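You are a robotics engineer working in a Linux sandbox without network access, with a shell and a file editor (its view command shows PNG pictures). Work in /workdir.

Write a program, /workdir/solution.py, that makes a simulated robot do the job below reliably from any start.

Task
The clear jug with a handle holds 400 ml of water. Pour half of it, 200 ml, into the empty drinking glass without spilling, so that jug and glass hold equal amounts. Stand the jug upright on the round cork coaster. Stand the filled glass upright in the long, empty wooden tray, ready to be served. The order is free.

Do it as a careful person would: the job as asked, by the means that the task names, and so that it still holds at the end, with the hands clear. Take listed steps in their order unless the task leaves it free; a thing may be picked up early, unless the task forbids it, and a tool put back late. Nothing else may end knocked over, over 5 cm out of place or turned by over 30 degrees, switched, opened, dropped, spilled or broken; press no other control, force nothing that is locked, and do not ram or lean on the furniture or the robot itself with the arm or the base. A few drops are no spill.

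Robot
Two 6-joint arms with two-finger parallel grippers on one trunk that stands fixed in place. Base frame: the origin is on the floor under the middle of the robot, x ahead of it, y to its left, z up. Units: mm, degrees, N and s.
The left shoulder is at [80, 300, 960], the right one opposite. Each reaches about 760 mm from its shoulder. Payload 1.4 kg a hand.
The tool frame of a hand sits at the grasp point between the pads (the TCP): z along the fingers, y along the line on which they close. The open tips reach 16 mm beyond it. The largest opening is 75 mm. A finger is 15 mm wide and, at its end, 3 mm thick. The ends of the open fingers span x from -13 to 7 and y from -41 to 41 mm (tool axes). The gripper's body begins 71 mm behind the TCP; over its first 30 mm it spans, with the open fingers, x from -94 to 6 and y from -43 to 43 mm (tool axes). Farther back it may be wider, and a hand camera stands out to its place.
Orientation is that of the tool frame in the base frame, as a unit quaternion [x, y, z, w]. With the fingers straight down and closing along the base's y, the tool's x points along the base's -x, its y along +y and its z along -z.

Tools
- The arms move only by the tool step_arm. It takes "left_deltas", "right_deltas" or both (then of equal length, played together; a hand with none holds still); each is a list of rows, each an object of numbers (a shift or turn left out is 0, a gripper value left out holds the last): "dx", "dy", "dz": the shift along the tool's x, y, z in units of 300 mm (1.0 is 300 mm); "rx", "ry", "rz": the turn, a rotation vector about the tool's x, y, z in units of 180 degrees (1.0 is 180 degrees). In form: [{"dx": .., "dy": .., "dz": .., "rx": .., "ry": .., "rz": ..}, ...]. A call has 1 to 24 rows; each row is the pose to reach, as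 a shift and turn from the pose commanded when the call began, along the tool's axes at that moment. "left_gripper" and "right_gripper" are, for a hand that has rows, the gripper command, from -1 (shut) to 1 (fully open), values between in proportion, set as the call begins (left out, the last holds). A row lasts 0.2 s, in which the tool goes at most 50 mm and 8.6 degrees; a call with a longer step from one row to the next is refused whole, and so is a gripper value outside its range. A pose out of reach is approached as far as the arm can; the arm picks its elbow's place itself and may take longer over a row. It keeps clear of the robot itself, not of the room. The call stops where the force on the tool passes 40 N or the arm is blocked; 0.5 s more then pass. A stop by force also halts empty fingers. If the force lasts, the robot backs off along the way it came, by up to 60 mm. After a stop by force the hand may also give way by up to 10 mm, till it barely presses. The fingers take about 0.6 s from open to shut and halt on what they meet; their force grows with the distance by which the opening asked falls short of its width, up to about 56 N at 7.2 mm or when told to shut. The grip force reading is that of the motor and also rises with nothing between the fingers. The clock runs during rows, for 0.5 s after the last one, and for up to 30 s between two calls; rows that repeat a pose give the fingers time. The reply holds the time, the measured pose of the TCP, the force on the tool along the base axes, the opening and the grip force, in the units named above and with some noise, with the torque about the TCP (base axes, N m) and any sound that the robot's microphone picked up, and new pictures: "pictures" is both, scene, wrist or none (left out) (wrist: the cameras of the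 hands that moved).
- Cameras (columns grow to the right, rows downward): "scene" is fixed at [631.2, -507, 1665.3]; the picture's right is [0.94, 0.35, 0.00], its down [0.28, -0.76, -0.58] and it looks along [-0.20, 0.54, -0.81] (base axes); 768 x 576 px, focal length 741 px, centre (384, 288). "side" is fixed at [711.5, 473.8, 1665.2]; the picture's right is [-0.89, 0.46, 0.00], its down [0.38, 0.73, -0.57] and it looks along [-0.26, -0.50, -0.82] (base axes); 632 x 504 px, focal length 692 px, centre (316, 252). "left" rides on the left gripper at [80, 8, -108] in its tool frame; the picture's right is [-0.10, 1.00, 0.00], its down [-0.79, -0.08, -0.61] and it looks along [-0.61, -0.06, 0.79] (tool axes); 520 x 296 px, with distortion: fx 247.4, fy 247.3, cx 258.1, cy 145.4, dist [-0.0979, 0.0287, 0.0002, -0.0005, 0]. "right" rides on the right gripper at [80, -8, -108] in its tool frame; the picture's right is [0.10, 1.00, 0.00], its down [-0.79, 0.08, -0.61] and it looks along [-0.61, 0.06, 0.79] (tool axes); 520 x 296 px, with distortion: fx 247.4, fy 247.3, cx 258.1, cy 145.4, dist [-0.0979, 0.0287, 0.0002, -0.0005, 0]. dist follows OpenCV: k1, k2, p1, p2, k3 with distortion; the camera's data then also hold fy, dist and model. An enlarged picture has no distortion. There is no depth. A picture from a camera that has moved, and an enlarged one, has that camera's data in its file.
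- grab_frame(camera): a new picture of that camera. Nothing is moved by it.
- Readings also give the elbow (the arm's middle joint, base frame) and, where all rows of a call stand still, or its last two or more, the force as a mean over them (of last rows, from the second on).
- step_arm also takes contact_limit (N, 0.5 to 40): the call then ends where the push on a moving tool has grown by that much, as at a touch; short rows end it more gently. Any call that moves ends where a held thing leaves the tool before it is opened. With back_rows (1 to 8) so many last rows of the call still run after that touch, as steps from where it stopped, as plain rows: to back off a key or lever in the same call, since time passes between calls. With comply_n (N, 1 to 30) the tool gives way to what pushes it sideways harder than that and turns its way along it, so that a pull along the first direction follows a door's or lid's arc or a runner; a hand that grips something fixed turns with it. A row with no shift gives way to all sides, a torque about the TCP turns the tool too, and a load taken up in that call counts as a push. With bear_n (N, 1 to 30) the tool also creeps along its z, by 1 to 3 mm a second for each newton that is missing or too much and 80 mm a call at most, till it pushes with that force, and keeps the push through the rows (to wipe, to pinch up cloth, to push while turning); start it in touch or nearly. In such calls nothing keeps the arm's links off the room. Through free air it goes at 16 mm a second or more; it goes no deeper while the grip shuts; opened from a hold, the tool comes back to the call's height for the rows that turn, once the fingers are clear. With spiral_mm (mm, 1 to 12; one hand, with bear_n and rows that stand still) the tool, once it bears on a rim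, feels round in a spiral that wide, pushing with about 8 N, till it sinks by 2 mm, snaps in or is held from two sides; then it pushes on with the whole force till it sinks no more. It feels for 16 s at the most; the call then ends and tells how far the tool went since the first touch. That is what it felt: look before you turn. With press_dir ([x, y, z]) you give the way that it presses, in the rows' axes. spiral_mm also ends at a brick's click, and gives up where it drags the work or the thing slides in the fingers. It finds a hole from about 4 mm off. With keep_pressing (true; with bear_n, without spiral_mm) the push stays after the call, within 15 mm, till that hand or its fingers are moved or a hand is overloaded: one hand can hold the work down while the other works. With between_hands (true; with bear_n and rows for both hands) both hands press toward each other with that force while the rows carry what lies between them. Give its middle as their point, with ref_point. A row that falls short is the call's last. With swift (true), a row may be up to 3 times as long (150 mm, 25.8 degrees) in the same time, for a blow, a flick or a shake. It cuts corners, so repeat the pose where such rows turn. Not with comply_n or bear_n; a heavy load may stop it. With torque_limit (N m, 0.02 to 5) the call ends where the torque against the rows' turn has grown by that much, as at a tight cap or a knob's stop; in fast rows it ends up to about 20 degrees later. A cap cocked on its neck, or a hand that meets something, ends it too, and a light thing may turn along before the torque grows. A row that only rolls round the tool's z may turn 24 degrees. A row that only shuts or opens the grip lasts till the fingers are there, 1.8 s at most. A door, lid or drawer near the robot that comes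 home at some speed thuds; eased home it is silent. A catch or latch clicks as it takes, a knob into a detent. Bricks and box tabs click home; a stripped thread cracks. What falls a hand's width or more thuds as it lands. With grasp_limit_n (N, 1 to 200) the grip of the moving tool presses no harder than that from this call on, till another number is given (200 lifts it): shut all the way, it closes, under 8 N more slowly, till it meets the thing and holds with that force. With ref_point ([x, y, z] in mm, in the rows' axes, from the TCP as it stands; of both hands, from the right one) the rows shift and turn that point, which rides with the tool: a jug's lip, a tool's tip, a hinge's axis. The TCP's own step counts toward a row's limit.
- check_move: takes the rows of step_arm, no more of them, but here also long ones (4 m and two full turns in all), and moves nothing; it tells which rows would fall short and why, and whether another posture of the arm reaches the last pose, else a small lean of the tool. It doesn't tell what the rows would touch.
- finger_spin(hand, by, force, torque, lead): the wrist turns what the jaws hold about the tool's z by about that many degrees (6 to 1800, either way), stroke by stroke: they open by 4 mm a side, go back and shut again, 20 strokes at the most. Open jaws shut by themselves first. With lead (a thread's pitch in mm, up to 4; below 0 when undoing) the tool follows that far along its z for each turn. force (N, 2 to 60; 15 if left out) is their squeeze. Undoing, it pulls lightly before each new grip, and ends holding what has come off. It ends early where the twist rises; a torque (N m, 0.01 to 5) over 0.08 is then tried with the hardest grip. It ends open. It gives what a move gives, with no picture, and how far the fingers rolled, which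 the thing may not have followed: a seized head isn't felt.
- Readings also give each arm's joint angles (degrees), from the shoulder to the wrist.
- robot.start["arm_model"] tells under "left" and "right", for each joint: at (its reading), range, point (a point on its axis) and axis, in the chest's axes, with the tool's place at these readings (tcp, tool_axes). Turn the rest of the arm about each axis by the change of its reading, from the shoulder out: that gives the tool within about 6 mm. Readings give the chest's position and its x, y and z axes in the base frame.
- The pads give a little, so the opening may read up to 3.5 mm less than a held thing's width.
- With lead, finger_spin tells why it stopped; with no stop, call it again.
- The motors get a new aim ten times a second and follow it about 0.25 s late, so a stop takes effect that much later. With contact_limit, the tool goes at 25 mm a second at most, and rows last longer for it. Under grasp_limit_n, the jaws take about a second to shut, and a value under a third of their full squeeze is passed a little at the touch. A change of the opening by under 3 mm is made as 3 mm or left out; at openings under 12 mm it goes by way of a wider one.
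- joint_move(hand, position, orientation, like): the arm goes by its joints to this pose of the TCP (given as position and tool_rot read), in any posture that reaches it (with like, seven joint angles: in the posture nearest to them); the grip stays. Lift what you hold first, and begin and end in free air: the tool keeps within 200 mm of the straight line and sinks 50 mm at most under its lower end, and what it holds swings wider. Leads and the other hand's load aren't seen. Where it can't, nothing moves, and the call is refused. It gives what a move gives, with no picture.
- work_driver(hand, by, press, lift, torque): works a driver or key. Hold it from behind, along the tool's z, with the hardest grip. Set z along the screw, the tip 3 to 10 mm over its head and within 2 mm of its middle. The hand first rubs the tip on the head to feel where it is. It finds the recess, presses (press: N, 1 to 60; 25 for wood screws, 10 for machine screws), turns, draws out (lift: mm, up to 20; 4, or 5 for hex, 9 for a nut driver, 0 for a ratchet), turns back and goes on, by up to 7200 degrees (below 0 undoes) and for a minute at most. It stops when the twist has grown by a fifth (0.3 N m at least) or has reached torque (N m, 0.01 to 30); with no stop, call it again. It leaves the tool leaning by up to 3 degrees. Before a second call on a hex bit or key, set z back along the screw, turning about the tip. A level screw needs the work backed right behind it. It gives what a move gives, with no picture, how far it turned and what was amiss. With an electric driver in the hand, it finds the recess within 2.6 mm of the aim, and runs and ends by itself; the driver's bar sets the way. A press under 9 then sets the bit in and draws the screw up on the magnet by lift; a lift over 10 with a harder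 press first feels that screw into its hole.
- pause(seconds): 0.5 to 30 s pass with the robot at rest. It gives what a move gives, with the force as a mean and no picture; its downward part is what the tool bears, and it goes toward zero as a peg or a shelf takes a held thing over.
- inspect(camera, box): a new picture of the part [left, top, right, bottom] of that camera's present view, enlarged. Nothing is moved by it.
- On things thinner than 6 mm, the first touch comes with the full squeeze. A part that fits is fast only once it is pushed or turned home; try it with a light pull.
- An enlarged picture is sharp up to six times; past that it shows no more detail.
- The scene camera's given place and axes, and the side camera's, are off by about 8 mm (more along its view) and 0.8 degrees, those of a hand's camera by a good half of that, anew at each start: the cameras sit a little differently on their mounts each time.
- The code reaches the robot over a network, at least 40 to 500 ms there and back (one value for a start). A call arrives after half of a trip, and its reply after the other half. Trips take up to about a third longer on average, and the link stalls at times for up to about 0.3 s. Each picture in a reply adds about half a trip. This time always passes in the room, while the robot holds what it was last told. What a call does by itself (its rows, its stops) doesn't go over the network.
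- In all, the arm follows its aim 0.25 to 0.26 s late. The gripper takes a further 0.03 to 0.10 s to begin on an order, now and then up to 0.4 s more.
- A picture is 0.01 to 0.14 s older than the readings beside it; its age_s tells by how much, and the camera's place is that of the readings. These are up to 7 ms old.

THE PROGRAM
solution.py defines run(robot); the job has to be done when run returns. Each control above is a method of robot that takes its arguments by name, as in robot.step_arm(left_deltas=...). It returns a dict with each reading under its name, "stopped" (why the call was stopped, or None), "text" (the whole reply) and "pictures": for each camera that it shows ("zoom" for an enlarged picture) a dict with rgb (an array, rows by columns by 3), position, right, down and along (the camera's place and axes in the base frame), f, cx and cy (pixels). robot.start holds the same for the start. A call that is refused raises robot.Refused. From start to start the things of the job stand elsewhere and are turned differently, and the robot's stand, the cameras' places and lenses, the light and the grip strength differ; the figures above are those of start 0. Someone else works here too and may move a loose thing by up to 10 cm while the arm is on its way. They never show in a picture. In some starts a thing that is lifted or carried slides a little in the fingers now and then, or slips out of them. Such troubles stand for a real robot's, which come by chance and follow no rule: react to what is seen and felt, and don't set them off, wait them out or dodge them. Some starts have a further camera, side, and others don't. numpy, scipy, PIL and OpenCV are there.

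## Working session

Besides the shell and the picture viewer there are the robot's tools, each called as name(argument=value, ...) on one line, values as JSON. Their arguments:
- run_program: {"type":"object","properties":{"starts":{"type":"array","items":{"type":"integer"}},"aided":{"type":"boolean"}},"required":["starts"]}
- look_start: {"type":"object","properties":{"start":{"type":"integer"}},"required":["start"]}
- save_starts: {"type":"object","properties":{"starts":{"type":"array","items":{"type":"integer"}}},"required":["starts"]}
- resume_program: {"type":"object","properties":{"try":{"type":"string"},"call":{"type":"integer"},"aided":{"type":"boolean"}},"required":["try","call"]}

Start 0 reads:
clock: 0.0
left_position: [397.9, 302.8, 885.5]
left_tool_rot: [0.0, 1.0, 0.004, 0.002]
left_wrist_force: [-0.8, -0.9, 0.1]
left_ft_torque: [0.02, -0.02, -0.04]
left_opening: 74.9
left_gripper_force: 0.0
left_joint angles: [-0.3, 26.7, 0.0, 93.1, 59.9, 90.4, -0.3]
left_elbow: [198.9, 301.1, 1196.0]
right_position: [396.3, -303.0, 884.7]
right_tool_rot: [0.001, 1.0, -0.004, -0.001]
right_wrist_force: [0.0, -0.3, 0.4]
right_ft_torque: [-0.02, -0.01, -0.02]
right_opening: 74.9
right_gripper_force: 0.1
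right_joint angles: [-0.3, 26.7, 0.0, 93.4, 60.0, 90.4, -0.2]
right_elbow: [199.0, -301.1, 1195.9]
chest position: [0.0, -0.1, 959.9]
chest axes: [[1.0, 0.0, 0.0], [0.0, 1.0, 0.0], [0.0, 0.0, 1.0]]
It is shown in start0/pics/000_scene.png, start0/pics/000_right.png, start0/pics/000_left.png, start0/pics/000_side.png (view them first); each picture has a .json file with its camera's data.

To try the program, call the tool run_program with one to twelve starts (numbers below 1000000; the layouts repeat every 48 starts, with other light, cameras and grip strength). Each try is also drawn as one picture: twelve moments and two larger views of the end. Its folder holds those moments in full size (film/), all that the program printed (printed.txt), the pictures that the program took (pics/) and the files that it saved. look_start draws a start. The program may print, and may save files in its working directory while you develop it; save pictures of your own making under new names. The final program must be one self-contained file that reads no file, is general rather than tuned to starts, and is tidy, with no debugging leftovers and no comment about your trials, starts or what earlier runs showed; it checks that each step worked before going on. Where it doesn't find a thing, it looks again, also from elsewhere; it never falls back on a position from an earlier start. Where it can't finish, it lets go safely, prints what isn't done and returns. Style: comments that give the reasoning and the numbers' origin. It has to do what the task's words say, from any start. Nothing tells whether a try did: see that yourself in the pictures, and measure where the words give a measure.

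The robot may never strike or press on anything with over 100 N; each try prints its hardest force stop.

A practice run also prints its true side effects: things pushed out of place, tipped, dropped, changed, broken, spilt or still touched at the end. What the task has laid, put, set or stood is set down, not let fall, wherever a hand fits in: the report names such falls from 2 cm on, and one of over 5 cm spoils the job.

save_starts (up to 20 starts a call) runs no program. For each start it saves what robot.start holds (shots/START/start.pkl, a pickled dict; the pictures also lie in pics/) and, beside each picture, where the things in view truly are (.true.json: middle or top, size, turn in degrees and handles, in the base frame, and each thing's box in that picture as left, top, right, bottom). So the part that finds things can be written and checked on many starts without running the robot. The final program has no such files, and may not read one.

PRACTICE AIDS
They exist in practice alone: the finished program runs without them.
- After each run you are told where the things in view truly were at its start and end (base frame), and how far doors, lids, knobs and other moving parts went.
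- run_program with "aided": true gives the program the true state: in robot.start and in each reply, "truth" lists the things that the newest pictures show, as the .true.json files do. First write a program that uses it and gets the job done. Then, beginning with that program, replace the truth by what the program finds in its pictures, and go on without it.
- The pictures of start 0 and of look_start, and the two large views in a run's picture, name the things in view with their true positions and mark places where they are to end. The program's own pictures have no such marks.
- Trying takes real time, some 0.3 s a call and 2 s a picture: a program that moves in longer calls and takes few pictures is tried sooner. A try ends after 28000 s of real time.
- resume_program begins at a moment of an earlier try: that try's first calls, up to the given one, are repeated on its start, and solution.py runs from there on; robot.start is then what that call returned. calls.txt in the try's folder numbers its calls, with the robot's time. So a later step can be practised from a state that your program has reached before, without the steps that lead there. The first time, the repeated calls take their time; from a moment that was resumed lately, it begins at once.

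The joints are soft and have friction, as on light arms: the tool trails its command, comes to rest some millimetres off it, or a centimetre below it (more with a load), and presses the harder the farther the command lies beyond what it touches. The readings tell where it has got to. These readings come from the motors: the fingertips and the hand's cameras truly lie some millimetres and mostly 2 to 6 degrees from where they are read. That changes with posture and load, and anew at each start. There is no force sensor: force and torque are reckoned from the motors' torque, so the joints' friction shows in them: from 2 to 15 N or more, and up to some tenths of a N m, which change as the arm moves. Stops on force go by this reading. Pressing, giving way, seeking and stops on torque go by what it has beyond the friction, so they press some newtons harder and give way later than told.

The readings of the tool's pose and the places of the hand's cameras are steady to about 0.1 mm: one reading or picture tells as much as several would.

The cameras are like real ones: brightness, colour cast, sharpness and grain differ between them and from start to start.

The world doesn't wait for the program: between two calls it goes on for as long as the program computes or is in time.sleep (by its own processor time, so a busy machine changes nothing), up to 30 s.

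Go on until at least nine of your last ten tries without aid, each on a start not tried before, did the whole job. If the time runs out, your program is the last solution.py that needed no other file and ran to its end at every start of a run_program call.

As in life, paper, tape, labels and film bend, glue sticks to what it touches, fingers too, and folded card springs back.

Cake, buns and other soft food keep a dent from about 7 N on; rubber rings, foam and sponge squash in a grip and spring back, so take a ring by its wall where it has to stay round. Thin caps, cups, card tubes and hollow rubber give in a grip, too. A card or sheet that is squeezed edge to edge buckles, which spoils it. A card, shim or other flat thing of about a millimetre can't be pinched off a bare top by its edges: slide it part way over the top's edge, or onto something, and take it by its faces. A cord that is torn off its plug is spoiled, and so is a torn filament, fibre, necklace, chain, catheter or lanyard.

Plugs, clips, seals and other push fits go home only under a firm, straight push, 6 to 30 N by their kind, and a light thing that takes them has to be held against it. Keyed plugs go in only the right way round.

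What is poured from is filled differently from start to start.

```bash
cd /workdir; ls -laR . | head -60; cat start0/pics/*.json; nproc; free -g; python3 -V; pip list 2>/dev/null
```

```text
.:
total 16
drwxr-xr-x  4 agent agent 4096 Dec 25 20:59 .
drwxr-xr-x 22 root  root  4096 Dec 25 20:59 ..
drwxr-xr-x  2 agent agent 4096 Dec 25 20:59 pics
drwxr-xr-x  3 agent agent 4096 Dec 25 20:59 start0

./pics:
total 8
drwxr-xr-x 2 agent agent 4096 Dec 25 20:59 .
drwxr-xr-x 4 agent agent 4096 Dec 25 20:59 ..

./start0:
total 12
drwxr-xr-x 3 agent agent 4096 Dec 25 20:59 .
drwxr-xr-x 4 agent agent 4096 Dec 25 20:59 ..
drwxr-xr-x 2 agent agent 4096 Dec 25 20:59 pics

./start0/pics:
total 1576
drwxr-xr-x 2 agent agent   4096 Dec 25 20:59 .
drwxr-xr-x 3 agent agent   4096 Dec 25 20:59 ..
-rw-r--r-- 1 agent agent    274 Jan  1  1970 000_left.json
-rw-r--r-- 1 agent agent 189983 Jan  1  1970 000_left.png
-rw-r--r-- 1 agent agent    275 Jan  1  1970 000_right.json
-rw-r--r-- 1 agent agent 238091 Jan  1  1970 000_right.png
-rw-r--r-- 1 agent agent    195 Jan  1  1970 000_scene.json
-rw-r--r-- 1 agent agent 701465 Jan  1  1970 000_scene.png
-rw-r--r-- 1 agent agent    195 Jan  1  1970 000_side.json
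-rw-r--r-- 1 agent agent 448873 Jan  1  1970 000_side.png
{"position": [318.2, 309.7, 993.5], "right": [0.098, 0.9952, 0.0067], "down": [0.7847, -0.0814, 0.6144], "along": [0.6121, -0.0551, -0.7889], "f": 247.4, "cx": 258.1, "cy": 145.4, "fy": 247.3, "dist": [-0.0979, 0.0287, 0.0002, -0.0005, 0], "model": "radial", "age_s": 0.024}{"position": [316.3, -310.0, 992.7], "right": [-0.0952, 0.9955, -0.0067], "down": [0.788, 0.0795, 0.6104], "along": [0.6081, 0.0528, -0.7921], "f": 247.4, "cx": 258.1, "cy": 145.4, "fy": 247.3, "dist": [-0.0979, 0.0287, 0.0002, -0.0005, 0], "model": "radial", "age_s": 0.021}{"position": [631.2, -507.0, 1665.3], "right": [0.9375, 0.348, 0.0], "down": [0.2832, -0.7629, -0.5811], "along": [-0.2022, 0.5448, -0.8138], "f": 740.7, "cx": 384.0, "cy": 288.0, "age_s": 0.015}{"position": [711.5, 473.8, 1665.2], "right": [-0.8873, 0.4612, 0.0], "down": [0.3798, 0.7308, -0.5671], "along": [-0.2615, -0.5032, -0.8236], "f": 692.4, "cx": 316.0, "cy": 252.0, "age_s": 0.02}2
               total        used        free      shared  buff/cache   available
Mem:               3           0           3           0           0           3
Swap:              0           0           0
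Python 3.13.15
```

View /workdir/start0/pics/000_scene.png

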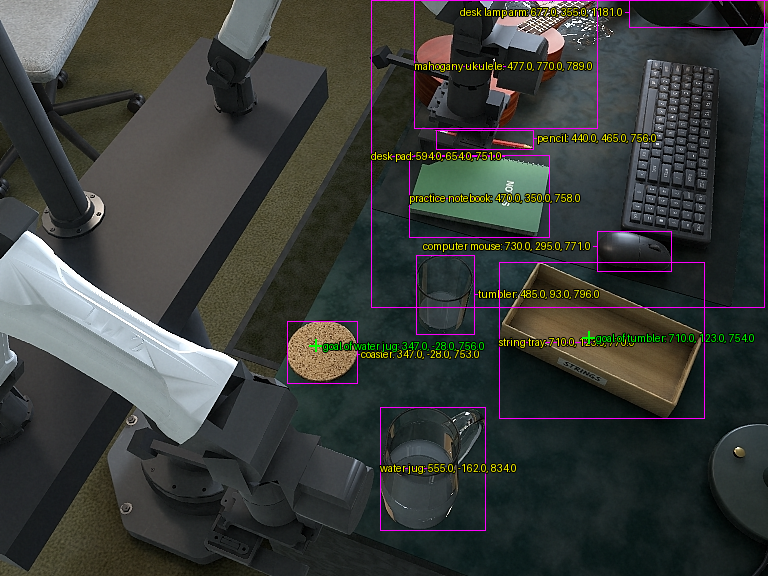

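View /workdir/start0/pics/000_side.png

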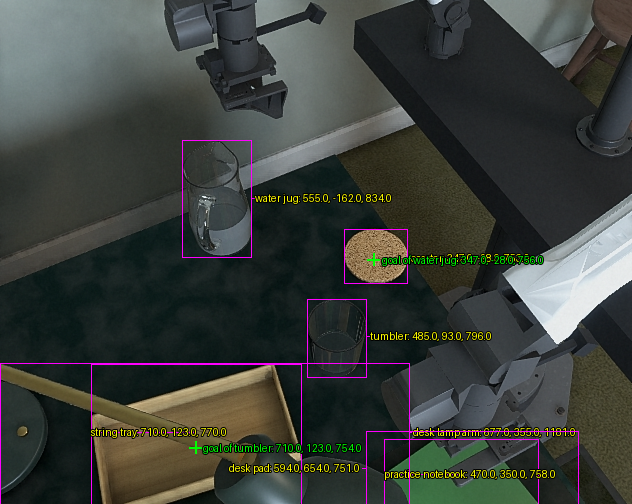

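View /workdir/start0/pics/000_left.png

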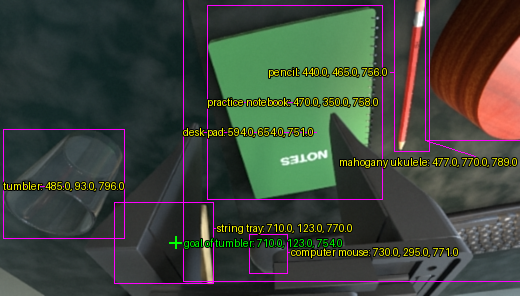

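View /workdir/start0/pics/000_right.png

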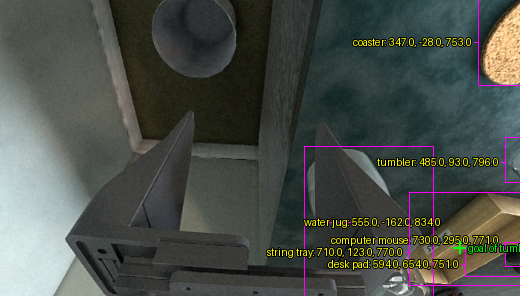

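save_starts(starts=[0,1,2,3,4,5,6,7,8,9,10,11,12,13,14,15,16,17,18,19])

```text
shots/0: start.pkl, pics/000_scene.true.json, pics/000_right.true.json, pics/000_left.true.json, pics/000_side.true.json
shots/1: start.pkl, pics/000_scene.true.json, pics/000_right.true.json, pics/000_left.true.json, pics/000_side.true.json
shots/2: start.pkl, pics/000_scene.true.json, pics/000_right.true.json, pics/000_left.true.json, pics/000_side.true.json
shots/3: start.pkl, pics/000_scene.true.json, pics/000_right.true.json, pics/000_left.true.json, pics/000_side.true.json
shots/4: start.pkl, pics/000_scene.true.json, pics/000_right.true.json, pics/000_left.true.json, pics/000_side.true.json
shots/5: start.pkl, pics/000_scene.true.json, pics/000_right.true.json, pics/000_left.true.json, pics/000_side.true.json
shots/6: start.pkl, pics/000_scene.true.json, pics/000_right.true.json, pics/000_left.true.json, pics/000_side.true.json
shots/7: start.pkl, pics/000_scene.true.json, pics/000_right.true.json, pics/000_left.true.json, pics/000_side.true.json
shots/8: start.pkl, pics/000_scene.true.json, pics/000_right.true.json, pics/000_left.true.json, pics/000_side.true.json
shots/9: start.pkl, pics/000_scene.true.json, pics/000_right.true.json, pics/000_left.true.json, pics/000_side.true.json
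shots/10: start.pkl, pics/000_scene.true.json, pics/000_right.true.json, pics/000_left.true.json, pics/000_side.true.json
shots/11: start.pkl, pics/000_scene.true.json, pics/000_right.true.json, pics/000_left.true.json, pics/000_side.true.json
shots/12: start.pkl, pics/000_scene.true.json, pics/000_right.true.json, pics/000_left.true.json, pics/000_side.true.json
shots/13: start.pkl, pics/000_scene.true.json, pics/000_right.true.json, pics/000_left.true.json, pics/000_side.true.json
shots/14: start.pkl, pics/000_scene.true.json, pics/000_right.true.json, pics/000_left.true.json, pics/000_side.true.json
shots/15: start.pkl, pics/000_scene.true.json, pics/000_right.true.json, pics/000_left.true.json, pics/000_side.true.json
shots/16: start.pkl, pics/000_scene.true.json, pics/000_right.true.json, pics/000_left.true.json, pics/000_side.true.json
shots/17: start.pkl, pics/000_scene.true.json, pics/000_right.true.json, pics/000_left.true.json, pics/000_side.true.json
shots/18: start.pkl, pics/000_scene.true.json, pics/000_right.true.json, pics/000_left.true.json, pics/000_side.true.json
shots/19: start.pkl, pics/000_scene.true.json, pics/000_right.true.json, pics/000_left.true.json, pics/000_side.true.json
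```

```bash
cd /workdir; ls -la shots/0 shots/0/pics; cat shots/0/pics/000_scene.true.json; python3 -c "
import pickle,pprint
d=pickle.load(open('shots/0/start.pkl','rb'))
for k,v in d.items():
    if k=='pictures':
        for c,p in v.items(): print(c,{a:(b.shape if a=='rgb' else b) for a,b in p.items()})
    else: print(k,':',v)
"; python3 -c "
import numpy,scipy,cv2,PIL;print(numpy.__version__,scipy.__version__,cv2.__version__,PIL.__version__)
import importlib
for m in ['torch','sklearn','matplotlib','numba','mujoco','skimage']:
    try: importlib.import_module(m);print(m,'yes')
    except Exception as e: print(m,'no')
"; which gcc g++ cc
```

```text
shots/0:
total 3152
drwxr-xr-x  3 agent agent    4096 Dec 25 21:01 .
drwxr-xr-x 22 agent agent    4096 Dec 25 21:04 ..
drwxr-xr-x  2 agent agent    4096 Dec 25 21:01 pics
-rw-r--r--  1 agent agent 3211474 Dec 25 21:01 start.pkl

shots/0/pics:
total 1584
drwxr-xr-x 2 agent agent   4096 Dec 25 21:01 .
drwxr-xr-x 3 agent agent   4096 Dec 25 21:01 ..
-rw-r--r-- 1 agent agent    274 Jan  1  1970 000_left.json
-rw-r--r-- 1 agent agent 184186 Jan  1  1970 000_left.png
-rw-r--r-- 1 agent agent   1894 Jan  1  1970 000_left.true.json
-rw-r--r-- 1 agent agent    275 Jan  1  1970 000_right.json
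-rw-r--r-- 1 agent agent 243854 Jan  1  1970 000_right.png
-rw-r--r-- 1 agent agent   1869 Jan  1  1970 000_right.true.json
-rw-r--r-- 1 agent agent    195 Jan  1  1970 000_scene.json
-rw-r--r-- 1 agent agent 693214 Jan  1  1970 000_scene.png
-rw-r--r-- 1 agent agent   1980 Jan  1  1970 000_scene.true.json
-rw-r--r-- 1 agent agent    195 Jan  1  1970 000_side.json
-rw-r--r-- 1 agent agent 454514 Jan  1  1970 000_side.png
-rw-r--r-- 1 agent agent   1897 Jan  1  1970 000_side.true.json
{"time_s": 0.0, "things": [{"name": "water jug", "centre": [555.0, -162.0, 834.0], "size": [140.0, 95.0, 168.0], "yaw": 56.0, "tilt": 0, "foot_top_z": [750.0, 918.0], "handles": [[591.0, -109.0, 857.0]], "box": [380, 407, 485, 530]}, {"name": "tumbler", "centre": [485.0, 93.0, 796.0], "size": [80.0, 78.0, 92.0], "yaw": -140.0, "tilt": 0, "foot_top_z": [750.0, 842.0], "box": [416, 255, 474, 334]}, {"name": "coaster", "top": [347.0, -28.0, 756.0], "size": [80.0, 80.0], "yaw": -84.0}, {"name": "string tray", "top": [710.0, 123.0, 754.0], "size": [242.0, 122.0], "yaw": -10.0}, {"name": "practice notebook", "centre": [470.0, 350.0, 758.0], "size": [155.0, 210.0, 13.0], "yaw": -84.0, "tilt": 0, "foot_top_z": [752.0, 765.0], "box": [409, 155, 549, 237]}, {"name": "pencil", "centre": [440.0, 465.0, 756.0], "size": [172.0, 8.0, 8.0], "yaw": 7.0, "tilt": 0, "foot_top_z": [752.0, 760.0], "box": [436, 130, 533, 149]}, {"name": "coaster", "centre": [347.0, -28.0, 753.0], "size": [100.0, 100.0, 6.0], "yaw": -84.0, "tilt": 0, "foot_top_z": [750.0, 756.0], "box": [287, 321, 357, 383]}, {"name": "computer mouse", "centre": [730.0, 295.0, 771.0], "size": [63.0, 112.0, 38.0], "yaw": -80.0, "tilt": 0, "foot_top_z": [752.0, 790.0], "box": [597, 231, 671, 271]}, {"name": "string tray", "centre": [710.0, 123.0, 770.0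], "size": [250.0, 130.0, 40.0], "yaw": -10.0, "tilt": 0, "foot_top_z": [750.0, 790.0], "box": [499, 262, 704, 418]}, {"name": "mahogany ukulele", "centre": [477.0, 770.0, 789.0], "size": [202.0, 597.0, 73.0], "yaw": -26.0, "tilt": 0, "foot_top_z": [752.0, 825.0], "box": [414, 0, 597, 128]}, {"name": "desk lamp arm", "centre": [677.0, 355.0, 1181.0], "moves": "turns", "axis": [-0.78, -0.62, 0.0], "pivot": [945.0, 10.0, 1110.0], "now": 0.1, "shut_open": [-25.0, 30.0], "box": [629, 0, 768, 27]}, {"name": "desk pad", "centre": [594.0, 654.0, 751.0], "size": [809.0, 581.0, 2.0], "yaw": -90.0, "tilt": 0, "foot_top_z": [750.0, 752.0], "box": [371, 0, 764, 307]}]}stopped : None
text : clock: 0.0
left_position: [397.9, 302.8, 885.5]
left_tool_rot: [0.0, 1.0, 0.004, 0.002]
left_wrist_force: [-0.8, -0.9, 0.1]
left_ft_torque: [0.02, -0.02, -0.04]
left_opening: 74.9
left_gripper_force: 0.0
left_joint angles: [-0.3, 26.7, 0.0, 93.1, 59.9, 90.4, -0.3]
left_elbow: [198.9, 301.1, 1196.0]
right_position: [396.3, -303.0, 884.7]
right_tool_rot: [0.001, 1.0, -0.004, -0.001]
right_wrist_force: [0.0, -0.3, 0.4]
right_ft_torque: [-0.02, -0.01, -0.02]
right_opening: 74.9
right_gripper_force: 0.1
right_joint angles: [-0.3, 26.7, 0.0, 93.4, 60.0, 90.4, -0.2]
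right_elbow: [199.0, -301.1, 1195.9]
chest position: [0.0, -0.1, 959.9]
chest axes: [[1.0, 0.0, 0.0], [0.0, 1.0, 0.0], [0.0, 0.0, 1.0]]
clock : 0.0
left_position : [397.9, 302.8, 885.5]
left_tool_rot : [0.0, 1.0, 0.004, 0.002]
left_wrist_force : [-0.8, -0.9, 0.1]
left_ft_torque : [0.02, -0.02, -0.04]
left_opening : 74.9
left_gripper_force : 0.0
left_joint angles : [-0.3, 26.7, 0.0, 93.1, 59.9, 90.4, -0.3]
left_elbow : [198.9, 301.1, 1196.0]
right_position : [396.3, -303.0, 884.7]
right_tool_rot : [0.001, 1.0, -0.004, -0.001]
right_wrist_force : [0.0, -0.3, 0.4]
right_ft_torque : [-0.02, -0.01, -0.02]
right_opening : 74.9
right_gripper_force : 0.1
right_joint angles : [-0.3, 26.7, 0.0, 93.4, 60.0, 90.4, -0.2]
right_elbow : [199.0, -301.1, 1195.9]
chest position : [0.0, -0.1, 959.9]
chest axes : [[1.0, 0.0, 0.0], [0.0, 1.0, 0.0], [0.0, 0.0, 1.0]]
scene {'position': array([ 631.2, -507. , 1665.3]), 'right': array([0.9375, 0.348 , 0.    ]), 'down': array([ 0.2832, -0.7629, -0.5811]), 'along': array([-0.2022,  0.5448, -0.8138]), 'f': 740.7, 'cx': 384.0, 'cy': 288.0, 'age_s': 0.015, 'rgb': (576, 768, 3)}
right {'position': array([ 316.3, -310. ,  992.7]), 'right': array([-0.0952,  0.9955, -0.0067]), 'down': array([0.788 , 0.0795, 0.6104]), 'along': array([ 0.6081,  0.0528, -0.7921]), 'f': 247.4, 'cx': 258.1, 'cy': 145.4, 'fy': 247.3, 'dist': array([-0.0979,  0.0287,  0.0002, -0.0005,  0.    ]), 'model': 'radial', 'age_s': 0.021, 'rgb': (296, 520, 3)}
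left {'position': array([318.2, 309.7, 993.5]), 'right': array([0.098 , 0.9952, 0.0067]), 'down': array([ 0.7847, -0.0814,  0.6144]), 'along': array([ 0.6121, -0.0551, -0.7889]), 'f': 247.4, 'cx': 258.1, 'cy': 145.4, 'fy': 247.3, 'dist': array([-0.0979,  0.0287,  0.0002, -0.0005,  0.    ]), 'model': 'radial', 'age_s': 0.024, 'rgb': (296, 520, 3)}
side {'position': array([ 711.5,  473.8, 1665.2]), 'right': array([-0.8873,  0.4612,  0.    ]), 'down': array([ 0.3798,  0.7308, -0.5671]), 'along': array([-0.2615, -0.5032, -0.8236]), 'f': 692.4, 'cx': 316.0, 'cy': 252.0, 'age_s': 0.02, 'rgb': (504, 632, 3)}
arm_model : {'left': {'at': [-0.25, 26.71, 0.0, 93.14, 59.91, 90.37, -0.26], 'range': [[-148.0, 173.0], [-88.0, 118.0], [0.0, 0.0], [2.0, 175.0], [-88.0, 88.0], [2.0, 178.0], [-118.0, 118.0]], 'point': [[60.0, 300.0, -40.9], [80.0, 300.1, 0.0], [80.0, 300.1, 0.0], [198.6, 300.6, 235.8], [441.0, 301.7, 166.0], [480.8, 301.9, 92.1], [441.5, 301.9, 56.7]], 'axis': [[0.0, 0.0, -1.0], [-0.0044, 1.0, 0.0], [0.0, 0.0, 0.0], [-0.0044, 1.0, 0.0], [-0.0044, 1.0, 0.0], [1.0, 0.0044, 0.0043], [-0.0043, -0.0065, 1.0]], 'slides': [False, False, False, False, False, False, False], 'tcp': [398.0, 302.8, -74.5], 'tool_axes': [[-1.0, 0.0001, -0.0043], [0.0, 1.0, 0.0065], [0.0043, 0.0065, -1.0]]}, 'right': {'at': [-0.29, 26.69, 0.0, 93.42, 59.96, 90.39, -0.21], 'range': [[-148.0, 173.0], [-88.0, 118.0], [0.0, 0.0], [2.0, 175.0], [-88.0, 88.0], [2.0, 178.0], [-118.0, 118.0]], 'point': [[60.0, -300.0, -40.9], [80.0, -300.1, 0.0], [80.0, -300.1, 0.0], [198.6, -300.7, 235.9], [440.6, -301.9, 164.9], [480.0, -302.1, 90.8], [440.5, -302.2, 55.6]], 'axis': [[0.0, 0.0, 1.0], [0.0051, 1.0, 0.0], [0.0, 0.0, 0.0], [0.0051, 1.0, 0.0], [0.0051, 1.0, 0.0], [-1.0, 0.0051, 0.0013], [-0.0013, -0.0068, -1.0]],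 'slides': [False, False, False, False, False, False, False], 'tcp': [396.3, -303.0, -75.4], 'tool_axes': [[-1.0, 0.0015, 0.0013], [0.0014, 1.0, -0.0068], [-0.0013, -0.0068, -1.0]]}}
2.3.5 1.16.1 4.12.0 12.3.0
torch no
sklearn no
matplotlib no
numba no
mujoco yes
skimage nowhich: no gcc in (/usr/local/sbin:/usr/local/bin:/usr/sbin:/usr/bin:/sbin:/bin)
which: no g++ in (/usr/local/sbin:/usr/local/bin:/usr/sbin:/usr/bin:/sbin:/bin)
which: no cc in (/usr/local/sbin:/usr/local/bin:/usr/sbin:/usr/bin:/sbin:/bin)
```

save_starts(starts=[20,21,22,23,24,25,26,27,28,29,30,31,32,33,34,35])

```text
shots/20: start.pkl, pics/000_scene.true.json, pics/000_right.true.json, pics/000_left.true.json, pics/000_side.true.json
shots/21: start.pkl, pics/000_scene.true.json, pics/000_right.true.json, pics/000_left.true.json, pics/000_side.true.json
shots/22: start.pkl, pics/000_scene.true.json, pics/000_right.true.json, pics/000_left.true.json, pics/000_side.true.json
shots/23: start.pkl, pics/000_scene.true.json, pics/000_right.true.json, pics/000_left.true.json, pics/000_side.true.json
shots/24: start.pkl, pics/000_scene.true.json, pics/000_right.true.json, pics/000_left.true.json, pics/000_side.true.json
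shots/25: start.pkl, pics/000_scene.true.json, pics/000_right.true.json, pics/000_left.true.json, pics/000_side.true.json
shots/26: start.pkl, pics/000_scene.true.json, pics/000_right.true.json, pics/000_left.true.json, pics/000_side.true.json
shots/27: start.pkl, pics/000_scene.true.json, pics/000_right.true.json, pics/000_left.true.json, pics/000_side.true.json
shots/28: start.pkl, pics/000_scene.true.json, pics/000_right.true.json, pics/000_left.true.json, pics/000_side.true.json
shots/29: start.pkl, pics/000_scene.true.json, pics/000_right.true.json, pics/000_left.true.json, pics/000_side.true.json
shots/30: start.pkl, pics/000_scene.true.json, pics/000_right.true.json, pics/000_left.true.json, pics/000_side.true.json
shots/31: start.pkl, pics/000_scene.true.json, pics/000_right.true.json, pics/000_left.true.json, pics/000_side.true.json
shots/32: start.pkl, pics/000_scene.true.json, pics/000_right.true.json, pics/000_left.true.json, pics/000_side.true.json
shots/33: start.pkl, pics/000_scene.true.json, pics/000_right.true.json, pics/000_left.true.json, pics/000_side.true.json
shots/34: start.pkl, pics/000_scene.true.json, pics/000_right.true.json, pics/000_left.true.json, pics/000_side.true.json
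shots/35: start.pkl, pics/000_scene.true.json, pics/000_right.true.json, pics/000_left.true.json, pics/000_side.true.json
```

```bash
cd /workdir; mkdir -p dev view; cat > dev/summ.py <<'E'
import pickle,json,glob,os,numpy as np
for s in sorted(int(x) for x in os.listdir('shots')):
    d=pickle.load(open(f'shots/{s}/start.pkl','rb'))
    T={}
    for c in d['pictures']:
        for t in json.load(open(f'shots/{s}/pics/000_{c}.true.json'))['things']:
            if 'centre' in t: T[t['name']]=t
    j,g,c,tr=T['water jug'],T['tumbler'],T['coaster'],T['string tray']
    print(s,'J',j['centre'],j['size'],j['yaw'],j.get('handles'),'G',g['centre'],g['size'],'C',c['centre'],c['size'][0],'T',tr['centre'],tr['size'],tr['yaw'],'| cam',d['pictures']['scene']['position'],d['pictures']['scene']['f'],'side' in d['pictures'],d['chest position'])
E
python3 dev/summ.py
cat > dev/mont.py <<'E'
import sys,cv2,numpy as np
def mont(ims,cols,sc=1.0):
    ims=[cv2.resize(i,None,fx=sc,fy=sc,interpolation=cv2.INTER_AREA if sc<1 else cv2.INTER_CUBIC) for i in ims]
    h=max(i.shape[0] for i in ims);w=max(i.shape[1] for i in ims)
    rows=(len(ims)+cols-1)//cols
    M=np.zeros((rows*h,cols*w,3),np.uint8)
    for k,i in enumerate(ims):
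        M[k//cols*h:k//cols*h+i.shape[0],k%cols*w:k%cols*w+i.shape[1]]=i
    return M
if __name__=='__main__':
    out,cols,sc=sys.argv[1],int(sys.argv[2]),float(sys.argv[3])
    cv2.imwrite(out,mont([cv2.imread(f) for f in sys.argv[4:]],cols,sc))
E
python3 dev/mont.py view/m1.png 3 0.75 shots/{1,2,3,4,5,6,7,8,9}/pics/000_scene.png
```

```text
0 J [555.0, -162.0, 834.0] [140.0, 95.0, 168.0] 56.0 [[591.0, -109.0, 857.0]] G [485.0, 93.0, 796.0] [80.0, 78.0, 92.0] C [347.0, -28.0, 753.0] 100.0 T [710.0, 123.0, 770.0] [250.0, 130.0, 40.0] -10.0 | cam [ 631.2 -507.  1665.3] 740.7 True [0.0, -0.1, 959.9]
1 J [595.0, -160.0, 834.0] [140.0, 95.0, 168.0] -49.0 [[637.0, -208.0, 857.0]] G [400.0, 184.0, 796.0] [80.0, 78.0, 92.0] C [300.0, -35.0, 753.0] 100.0 T [614.0, 83.0, 770.0] [250.0, 130.0, 40.0] 4.0 | cam [ 893.8 -350.8 1562. ] 566.8 True [0.3, -0.0, 960.1]
2 J [540.0, -184.0, 834.0] [140.0, 95.0, 168.0] 28.0 [[597.0, -154.0, 857.0]] G [433.0, 23.0, 796.0] [80.0, 78.0, 92.0] C [360.0, -156.0, 753.0] 100.0 T [700.0, 49.0, 770.0] [250.0, 130.0, 40.0] 109.0 | cam [ 839.3 -346.8 1654.4] 581.0 True [-0.1, 0.1, 959.9]Traceback (most recent call last):
  File "/workdir/dev/summ.py", line 8, in <module>
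    j,g,c,tr=T['water jug'],T['tumbler'],T['coaster'],T['string tray']
                                                      ~^^^^^^^^^^^^^^^
KeyError: 'string tray'
```

View /workdir/view/m1.png

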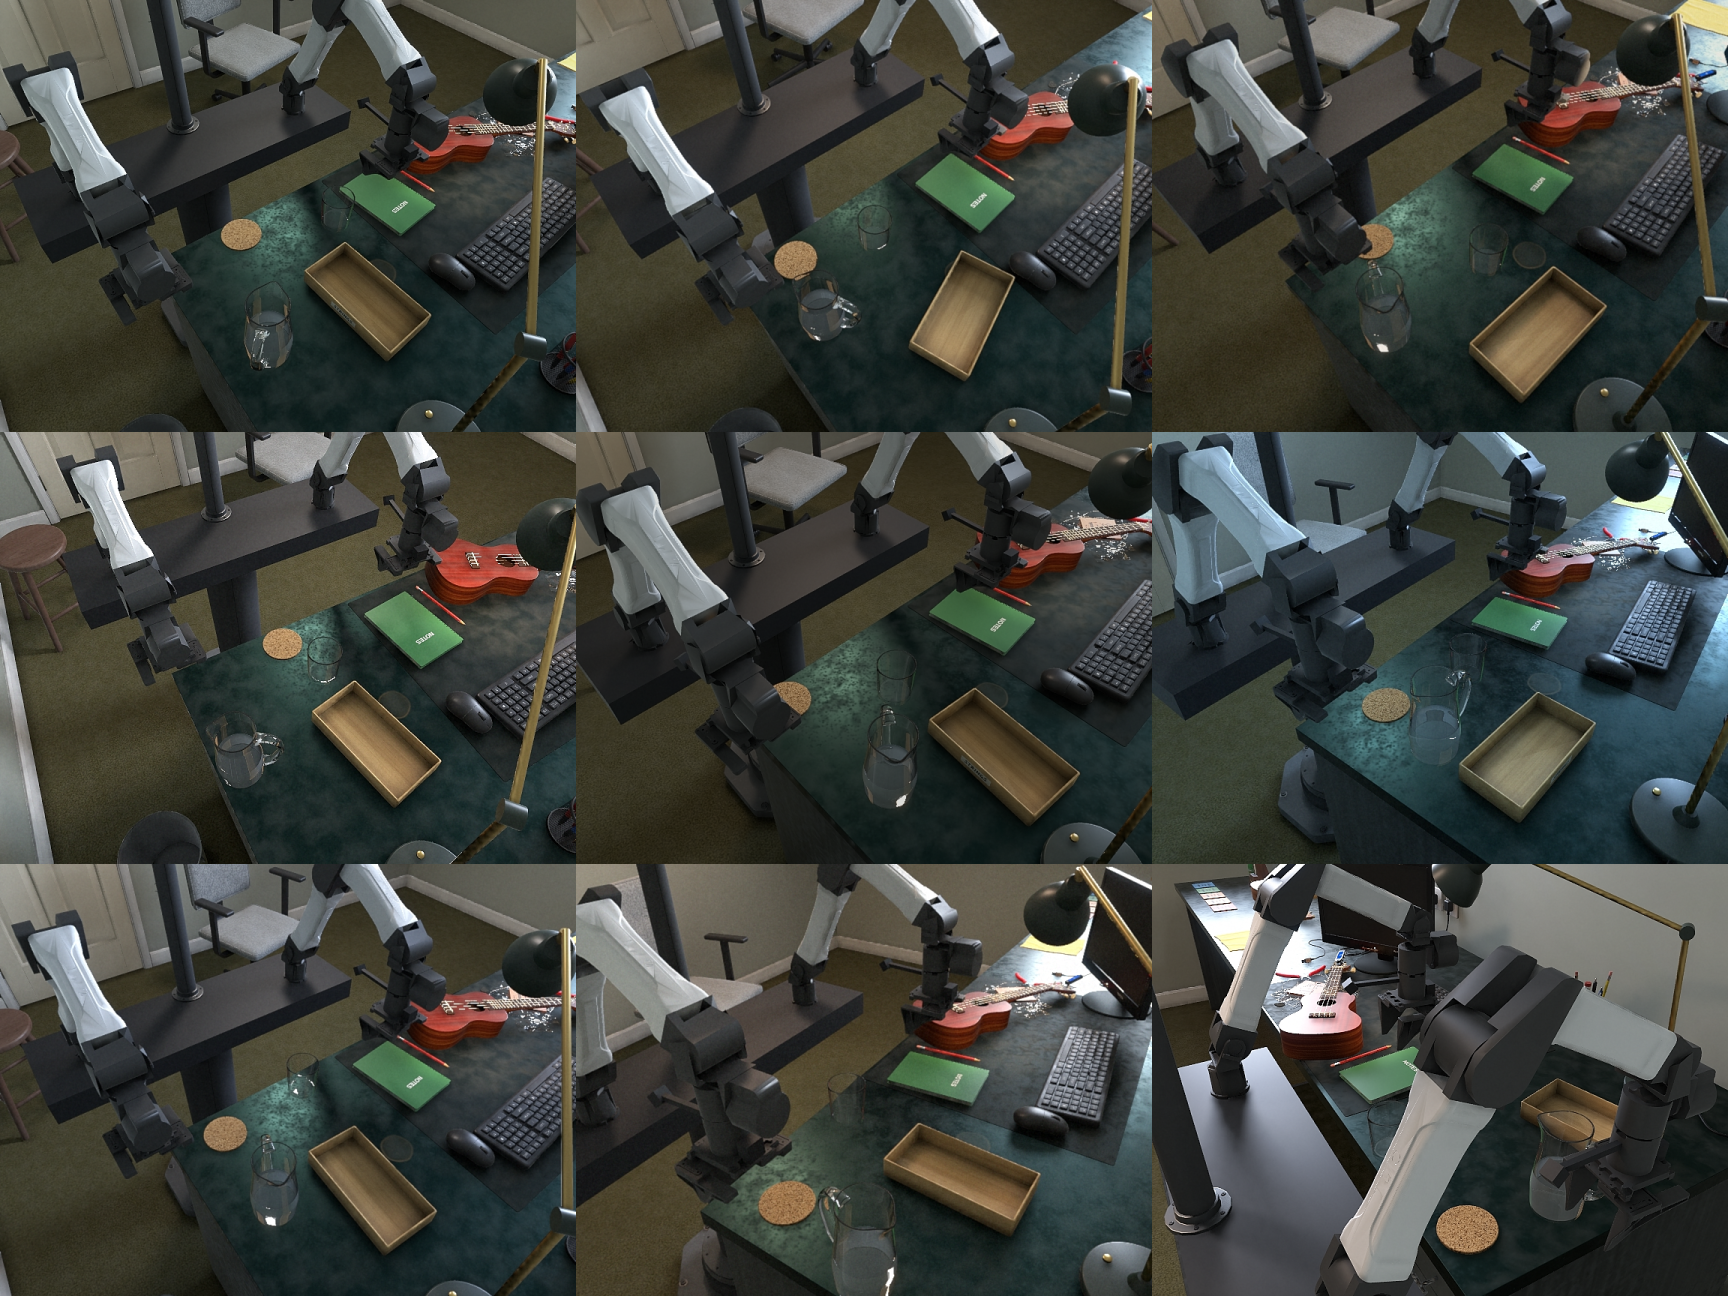

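```bash
cd /workdir; cat > dev/summ.py <<'E'
import pickle,json,glob,os,numpy as np
for s in sorted(int(x) for x in os.listdir('shots')):
    d=pickle.load(open(f'shots/{s}/start.pkl','rb'))
    T={}
    for c in d['pictures']:
        for t in json.load(open(f'shots/{s}/pics/000_{c}.true.json'))['things']:
            if 'centre' in t: T[t['name']]=t
    tn=[k for k in T if 'tray' in k]
    e=dict(centre=[0,0,0],size=[0,0,0],yaw=0)
    j,g,c,tr=T.get('water jug',e),T.get('tumbler',e),T.get('coaster',e),T[tn[0]] if tn else e
    I=lambda v:[int(x) for x in v]
    print(s,'J',I(j['centre']),I(j['size']),int(j['yaw']),'G',I(g['centre']),I(g['size']),'C',I(c['centre'])[:2],c['size'][0],'T',tn,I(tr['centre'])[:2],I(tr['size']),int(tr['yaw']),'| cam',I(d['pictures']['scene']['position']),int(d['pictures']['scene']['f']),I(d['pictures']['side']['position']) if 'side' in d['pictures'] else None)
E
python3 dev/summ.py; python3 -c "
import json
for s in [3,9]:
  for t in json.load(open(f'shots/{s}/pics/000_scene.true.json'))['things']: print(s,t)
"
```

```text
0 J [555, -162, 834] [140, 95, 168] 56 G [485, 93, 796] [80, 78, 92] C [347, -28] 100.0 T ['string tray'] [710, 123] [250, 130, 40] -10 | cam [631, -507, 1665] 740 [711, 473, 1665]
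1 J [595, -160, 834] [140, 95, 168] -49 G [400, 184, 796] [80, 78, 92] C [300, -35] 100.0 T ['string tray'] [614, 83] [250, 130, 40] 4 | cam [893, -350, 1562] 566 [942, 346, 1521]
2 J [540, -184, 834] [140, 95, 168] 28 G [433, 23, 796] [80, 78, 92] C [360, -156] 100.0 T ['string tray'] [700, 49] [250, 130, 40] 109 | cam [839, -346, 1654] 581 [428, 518, 1654]
3 J [531, -263, 834] [140, 95, 168] 153 G [577, -17, 796] [80, 78, 92] C [353, -153] 100.0 T [] [0, 0] [0, 0, 0] 0 | cam [913, -499, 1577] 602 [234, 599, 1578]
4 J [661, -234, 834] [140, 95, 168] 58 G [527, 21, 796] [80, 78, 92] C [402, -22] 100.0 T [] [0, 0] [0, 0, 0] 0 | cam [1009, -321, 1600] 573 [827, 503, 1587]
5 J [567, -125, 834] [140, 95, 168] 143 G [437, 26, 796] [80, 78, 92] C [300, -153] 100.0 T ['string tray'] [678, 58] [250, 130, 40] -5 | cam [876, -471, 1558] 651 [951, 499, 1465]
6 J [552, -154, 834] [140, 95, 168] 81 G [479, 34, 796] [80, 78, 92] C [400, -145] 100.0 T ['string tray'] [699, -85] [250, 130, 40] 85 | cam [892, -621, 1412] 593 [223, 135, 2165]
7 J [569, -131, 834] [140, 95, 168] 159 G [359, 103, 796] [80, 78, 92] C [371, -129] 100.0 T ['string tray'] [667, 41] [250, 130, 40] 178 | cam [939, -374, 1552] 563 [822, 489, 1552]
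8 J [596, -255, 834] [140, 95, 168] 170 G [369, 53, 796] [80, 78, 92] C [418, -205] 100.0 T ['string tray'] [650, 7] [250, 130, 40] 178 | cam [848, -606, 1392] 633 [416, -216, 1781]
9 J [486, -180, 834] [140, 95, 168] -64 G [296, 102, 796] [80, 78, 92] C [318, -136] 100.0 T ['string tray'] [672, -34] [250, 130, 40] 105 | cam [-26, -640, 1420] 720 [48, 1824, 2028]
10 J [560, -16, 834] [140, 95, 168] 78 G [399, 128, 796] [80, 78, 92] C [434, -113] 100.0 T ['string tray'] [771, 129] [250, 130, 40] -92 | cam [1040, -476, 1410] 636 [943, 517, 1472]
11 J [538, -77, 834] [140, 95, 168] 12 G [511, 70, 796] [80, 78, 92] C [377, -251] 100.0 T [] [0, 0] [0, 0, 0] 0 | cam [454, -709, 1979] 791 [871, 331, 1693]
12 J [507, -300, 834] [140, 95, 168] -9 G [361, -77, 796] [80, 78, 92] C [347, -228] 100.0 T ['string tray'] [691, 0] [250, 130, 40] -1 | cam [213, 440, 1660] 632 [706, -718, 1663]
13 J [606, -171, 834] [140, 95, 168] 129 G [449, 45, 796] [80, 78, 92] C [452, -99] 100.0 T ['string tray'] [742, 140] [250, 130, 40] 14 | cam [913, -552, 1494] 722 [728, 1019, 1564]
14 J [542, -100, 834] [140, 95, 168] -73 G [542, 123, 796] [80, 78, 92] C [400, -155] 100.0 T ['string tray'] [700, -17] [250, 130, 40] -88 | cam [864, -518, 1500] 597 [964, 395, 1516]
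15 J [618, -124, 834] [140, 95, 168] -9 G [409, 125, 796] [80, 78, 92] C [447, -76] 100.0 T ['string tray'] [672, 70] [250, 130, 40] 177 | cam [782, -494, 1560] 675 [818, 473, 1559]
16 J [495, -106, 834] [140, 95, 168] 39 G [511, 177, 796] [80, 78, 92] C [313, -143] 100.0 T ['string tray'] [696, 103] [250, 130, 40] 93 | cam [808, 377, 1627] 599 [793, -397, 1627]
17 J [607, -222, 834] [140, 95, 168] 95 G [472, 74, 796] [80, 78, 92] C [392, -106] 100.0 T ['string tray'] [691, 91] [250, 130, 40] 1 | cam [732, -566, 1543] 638 [959, 510, 1436]
18 J [454, -120, 834] [140, 95, 168] -87 G [470, 27, 796] [80, 78, 92] C [315, -76] 100.0 T ['string tray'] [671, -60] [250, 130, 40] 112 | cam [506, 639, 1599] 791 [823, -533, 1572]
19 J [520, -145, 834] [140, 95, 168] -39 G [357, 136, 796] [80, 78, 92] C [351, -177] 100.0 T ['string tray'] [719, 33] [250, 130, 40] 177 | cam [305, -566, 1616] 703 [841, 457, 1616]
20 J [559, -170, 834] [140, 95, 168] -70 G [304, 115, 796] [80, 78, 92] C [389, -88] 100.0 T ['string tray'] [628, 36] [250, 130, 40] -25 | cam [761, -478, 1597] 602 [889, 354, 1597]
21 J [634, -239, 834] [140, 95, 168] -41 G [485, 48, 796] [80, 78, 92] C [360, -93] 100.0 T ['string tray'] [685, 33] [250, 130, 40] 56 | cam [906, -459, 1551] 574 [907, 439, 1551]
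22 J [643, -181, 834] [140, 95, 168] 167 G [341, 86, 796] [80, 78, 92] C [370, -104] 100.0 T ['string tray'] [716, 63] [250, 130, 40] 178 | cam [768, -403, 1686] 563 [338, 488, 1686]
23 J [537, -176, 834] [140, 95, 168] -157 G [393, -22, 796] [80, 78, 92] C [364, -234] 100.0 T ['string tray'] [655, 40] [250, 130, 40] -28 | cam [921, 149, 1663] 681 [507, 690, 1948]
24 J [489, -284, 834] [140, 95, 168] -176 G [450, 36, 796] [80, 78, 92] C [329, -241] 100.0 T ['string tray'] [652, 7] [250, 130, 40] -19 | cam [953, -45, 1659] 569 [261, 470, 1659]
25 J [592, -204, 834] [140, 95, 168] 97 G [532, 30, 796] [80, 78, 92] C [403, -203] 100.0 T ['string tray'] [756, -88] [250, 130, 40] 104 | cam [716, -706, 1492] 689 [306, 71, 1853]
26 J [549, -175, 834] [140, 95, 168] 116 G [425, 66, 796] [80, 78, 92] C [380, -228] 100.0 T ['string tray'] [738, -111] [250, 130, 40] 108 | cam [977, 273, 1699] 791 [572, -774, 1975]
27 J [554, -304, 834] [140, 95, 168] 178 G [406, 70, 796] [80, 78, 92] C [340, -129] 100.0 T ['string tray'] [632, 15] [250, 130, 40] 92 | cam [433, -671, 1671] 721 [941, -86, 1671]
28 J [587, -269, 834] [140, 95, 168] -174 G [564, -18, 796] [80, 78, 92] C [372, -170] 100.0 T [] [0, 0] [0, 0, 0] 0 | cam [1001, -548, 1475] 600 [529, 200, 1839]
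29 J [465, -79, 834] [140, 95, 168] -178 G [448, 106, 796] [80, 78, 92] C [310, -100] 100.0 T ['string tray'] [687, 135] [250, 130, 40] -131 | cam [871, -302, 1669] 607 [859, 608, 1948]
30 J [441, -259, 834] [140, 95, 168] -134 G [474, 66, 796] [80, 78, 92] C [343, -136] 100.0 T ['string tray'] [638, -102] [250, 130, 40] -13 | cam [984, 135, 1559] 703 [440, 511, 1559]
31 J [538, -275, 834] [140, 95, 168] -80 G [534, -16, 796] [80, 78, 92] C [359, -227] 100.0 T [] [0, 0] [0, 0, 0] 0 | cam [769, -739, 1603] 673 [143, 462, 1602]
32 J [477, -149, 834] [140, 95, 168] -17 G [393, 69, 796] [80, 78, 92] C [292, -180] 100.0 T ['string tray'] [640, 102] [250, 130, 40] -163 | cam [99, -73, 1779] 568 [635, 54, 2166]
33 J [587, -237, 834] [140, 95, 168] -142 G [435, 112, 796] [80, 78, 92] C [359, -91] 100.0 T ['string tray'] [686, 40] [250, 130, 40] 64 | cam [898, -266, 1655] 536 [899, 335, 1614]
34 J [627, -147, 834] [140, 95, 168] 5 G [461, -2, 796] [80, 78, 92] C [420, -152] 100.0 T ['string tray'] [675, 38] [250, 130, 40] -31 | cam [979, -387, 1528] 579 [946, 576, 1365]
35 J [628, -180, 834] [140, 95, 168] -65 G [388, 160, 796] [80, 78, 92] C [436, -191] 100.0 T ['string tray'] [631, 14] [250, 130, 40] -13 | cam [703, -412, 1653] 513 [862, 252, 1653]
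3 {'name': 'water jug', 'centre': [531.0, -263.0, 834.0], 'size': [140.0, 95.0, 168.0], 'yaw': 153.0, 'tilt': 0, 'foot_top_z': [750.0, 918.0], 'handles': [[473.0, -234.0, 857.0]], 'box': [271, 345, 346, 471]}
3 {'name': 'tumbler', 'centre': [577.0, -17.0, 796.0], 'size': [80.0, 78.0, 92.0], 'yaw': -154.0, 'tilt': 0, 'foot_top_z': [750.0, 842.0], 'box': [423, 298, 475, 370]}
3 {'name': 'coaster', 'top': [353.0, -153.0, 756.0], 'size': [80.0, 80.0], 'yaw': 131.0}
3 {'name': 'string tray', 'top': [756.0, -71.0, 754.0], 'size': [242.0, 122.0], 'yaw': -92.0}
3 {'name': 'pencil', 'centre': [440.0, 365.0, 756.0], 'size': [172.0, 8.0, 8.0], 'yaw': 7.0, 'tilt': 0, 'foot_top_z': [752.0, 760.0], 'box': [481, 183, 558, 219]}
3 {'name': 'practice notebook', 'centre': [470.0, 250.0, 758.0], 'size': [155.0, 210.0, 13.0], 'yaw': -84.0, 'tilt': 0, 'foot_top_z': [752.0, 765.0], 'box': [427, 192, 562, 286]}
3 {'name': 'coaster', 'centre': [353.0, -153.0, 753.0], 'size': [100.0, 100.0, 6.0], 'yaw': 131.0, 'tilt': 0, 'foot_top_z': [750.0, 756.0], 'box': [275, 299, 322, 347]}
3 {'name': 'mahogany ukulele', 'centre': [477.0, 670.0, 789.0], 'size': [202.0, 597.0, 73.0], 'yaw': -26.0, 'tilt': 0, 'foot_top_z': [752.0, 825.0], 'box': [486, 101, 737, 197]}
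3 {'name': 'desk pad', 'centre': [594.0, 554.0, 751.0], 'size': [809.0, 581.0, 2.0], 'yaw': -90.0, 'tilt': 0, 'foot_top_z': [750.0, 752.0], 'box': [400, 71, 768, 401]}
3 {'name': 'computer mouse', 'centre': [730.0, 195.0, 771.0], 'size': [63.0, 112.0, 38.0], 'yaw': -80.0, 'tilt': 0, 'foot_top_z': [752.0, 790.0], 'box': [566, 302, 633, 348]}
3 {'name': 'mahogany ukulele a string', 'centre': [496.0, 669.0, 818.0], 'moves': 'slides', 'axis': [0.9, -0.44, 0.0], 'now': 0.0, 'shut_open': [0.0, 3.0], 'box': [553, 110, 700, 138]}
3 {'name': 'mahogany ukulele e string', 'centre': [486.0, 674.0, 818.0], 'moves': 'slides', 'axis': [0.9, -0.44, 0.0], 'now': 0.0, 'shut_open': [0.0, 3.0], 'box': [558, 108, 697, 133]}
3 {'name': 'mahogany ukulele c string', 'centre': [476.0, 679.0, 818.0], 'moves': 'slides', 'axis': [0.9, -0.44, 0.0], 'now': 0.0, 'shut_open': [0.0, 3.0], 'box': [558, 106, 694, 129]}
3 {'name': 'mahogany ukulele g string', 'centre': [466.0, 684.0, 818.0], 'moves': 'slides', 'axis': [0.9, -0.44, 0.0], 'now': 0.0, 'shut_open': [0.0, 3.0], 'box': [554, 111, 644, 126]}
3 {'name': 'desk lamp arm', 'centre': [677.0, 255.0, 1181.0], 'moves': 'turns', 'axis': [-0.78, -0.62, 0.0], 'pivot': [945.0, -90.0, 1110.0], 'now': 0.1, 'shut_open': [-25.0, 30.0], 'box': [618, 17, 752, 396]}
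3 {'name': 'keyboard', 'centre': [755.0, 465.0, 765.0], 'size': [440.0, 135.0, 26.0], 'yaw': -86.0, 'tilt': 0, 'foot_top_z': [752.0, 778.0], 'box': [599, 179, 767, 346]}
9 {'name': 'water jug', 'centre': [486.0, -180.0, 834.0], 'size': [140.0, 95.0, 168.0], 'yaw': -64.0, 'tilt': 0, 'foot_top_z': [750.0, 918.0], 'handles': [[515.0, -238.0, 857.0]], 'box': [503, 329, 603, 480]}
9 {'name': 'tumbler', 'centre': [296.0, 102.0, 796.0], 'size': [80.0, 78.0, 92.0], 'yaw': 106.0, 'tilt': 0, 'foot_top_z': [750.0, 842.0], 'box': [287, 315, 340, 398]}
9 {'name': 'coaster', 'top': [318.0, -136.0, 756.0], 'size': [80.0, 80.0], 'yaw': 47.0}
9 {'name': 'string tray', 'top': [672.0, -34.0, 754.0], 'size': [242.0, 122.0], 'yaw': 105.0}
9 {'name': 'practice notebook', 'centre': [420.0, 350.0, 758.0], 'size': [155.0, 210.0, 13.0], 'yaw': -84.0, 'tilt': 0, 'foot_top_z': [752.0, 765.0], 'box': [249, 244, 356, 321]}
9 {'name': 'pencil', 'centre': [390.0, 465.0, 756.0], 'size': [172.0, 8.0, 8.0], 'yaw': 7.0, 'tilt': 0, 'foot_top_z': [752.0, 760.0], 'box': [237, 242, 321, 272]}
9 {'name': 'coaster', 'centre': [318.0, -136.0, 753.0], 'size': [100.0, 100.0, 6.0], 'yaw': 47.0, 'tilt': 0, 'foot_top_z': [750.0, 756.0], 'box': [379, 455, 462, 521]}
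9 {'name': 'computer mouse', 'centre': [680.0, 295.0, 771.0], 'size': [63.0, 112.0, 38.0], 'yaw': -80.0, 'tilt': 0, 'foot_top_z': [752.0, 790.0]}
9 {'name': 'desk lamp arm', 'centre': [627.0, 355.0, 1181.0], 'moves': 'turns', 'axis': [-0.78, -0.62, 0.0], 'pivot': [895.0, 10.0, 1110.0], 'now': 0.1, 'shut_open': [-25.0, 30.0], 'box': [373, 0, 707, 90]}
9 {'name': 'mahogany ukulele', 'centre': [427.0, 770.0, 789.0], 'size': [202.0, 597.0, 73.0], 'yaw': -26.0, 'tilt': 0, 'foot_top_z': [752.0, 825.0], 'box': [169, 130, 282, 262]}
9 {'name': 'string tray', 'centre': [672.0, -34.0, 770.0], 'size': [250.0, 130.0, 40.0], 'yaw': 105.0, 'tilt': 0, 'foot_top_z': [750.0, 790.0], 'box': [491, 286, 684, 371]}
9 {'name': 'desk pad', 'centre': [544.0, 654.0, 751.0], 'size': [809.0, 581.0, 2.0], 'yaw': -90.0, 'tilt': 0, 'foot_top_z': [750.0, 752.0], 'box': [147, 137, 538, 337]}
9 {'name': 'keyboard', 'centre': [705.0, 565.0, 765.0], 'size': [440.0, 135.0, 26.0], 'yaw': -86.0, 'tilt': 0, 'foot_top_z': [752.0, 778.0], 'box': [325, 160, 397, 199]}
```

```bash
cd /workdir; cat > solution.py <<'E'
import numpy as np, os, time, json
def run(robot):
    print(os.getcwd(), [m for m in dir(robot) if not m.startswith('_')])
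    print(json.dumps(robot.start.get('truth'), default=str)[:1500])
    for cam,boxes in (('scene',[[360,395,520,545],[390,245,500,345]]),('side',[[150,130,290,265],[285,290,390,385]])):
        for b in boxes:
            r=robot.inspect(camera=cam,box=b)
            z=r['pictures']['zoom']
            print(r['text']); print({k:(v.shape if k=='rgb' else v) for k,v in z.items()}, list(r.keys()))
    r=robot.step_arm(right_deltas=[{'dz':-0.1*k} for k in range(1,6)])
    print(r['text'])
    r=robot.pause(seconds=1)
    print(r['text'])
    r=robot.check_move(right_deltas=[{'dx':-2.0}])
    print(r)
    r=robot.grab_frame(camera='right')
    print(r['text'], list(r.keys()))
    r=robot.inspect(camera='right',box=[260,100,520,296])
    z=r['pictures']['zoom']
    print(r['text']); print({k:(v.shape if k=='rgb' else v) for k,v in z.items()})
E
```

```text
(no output)
```

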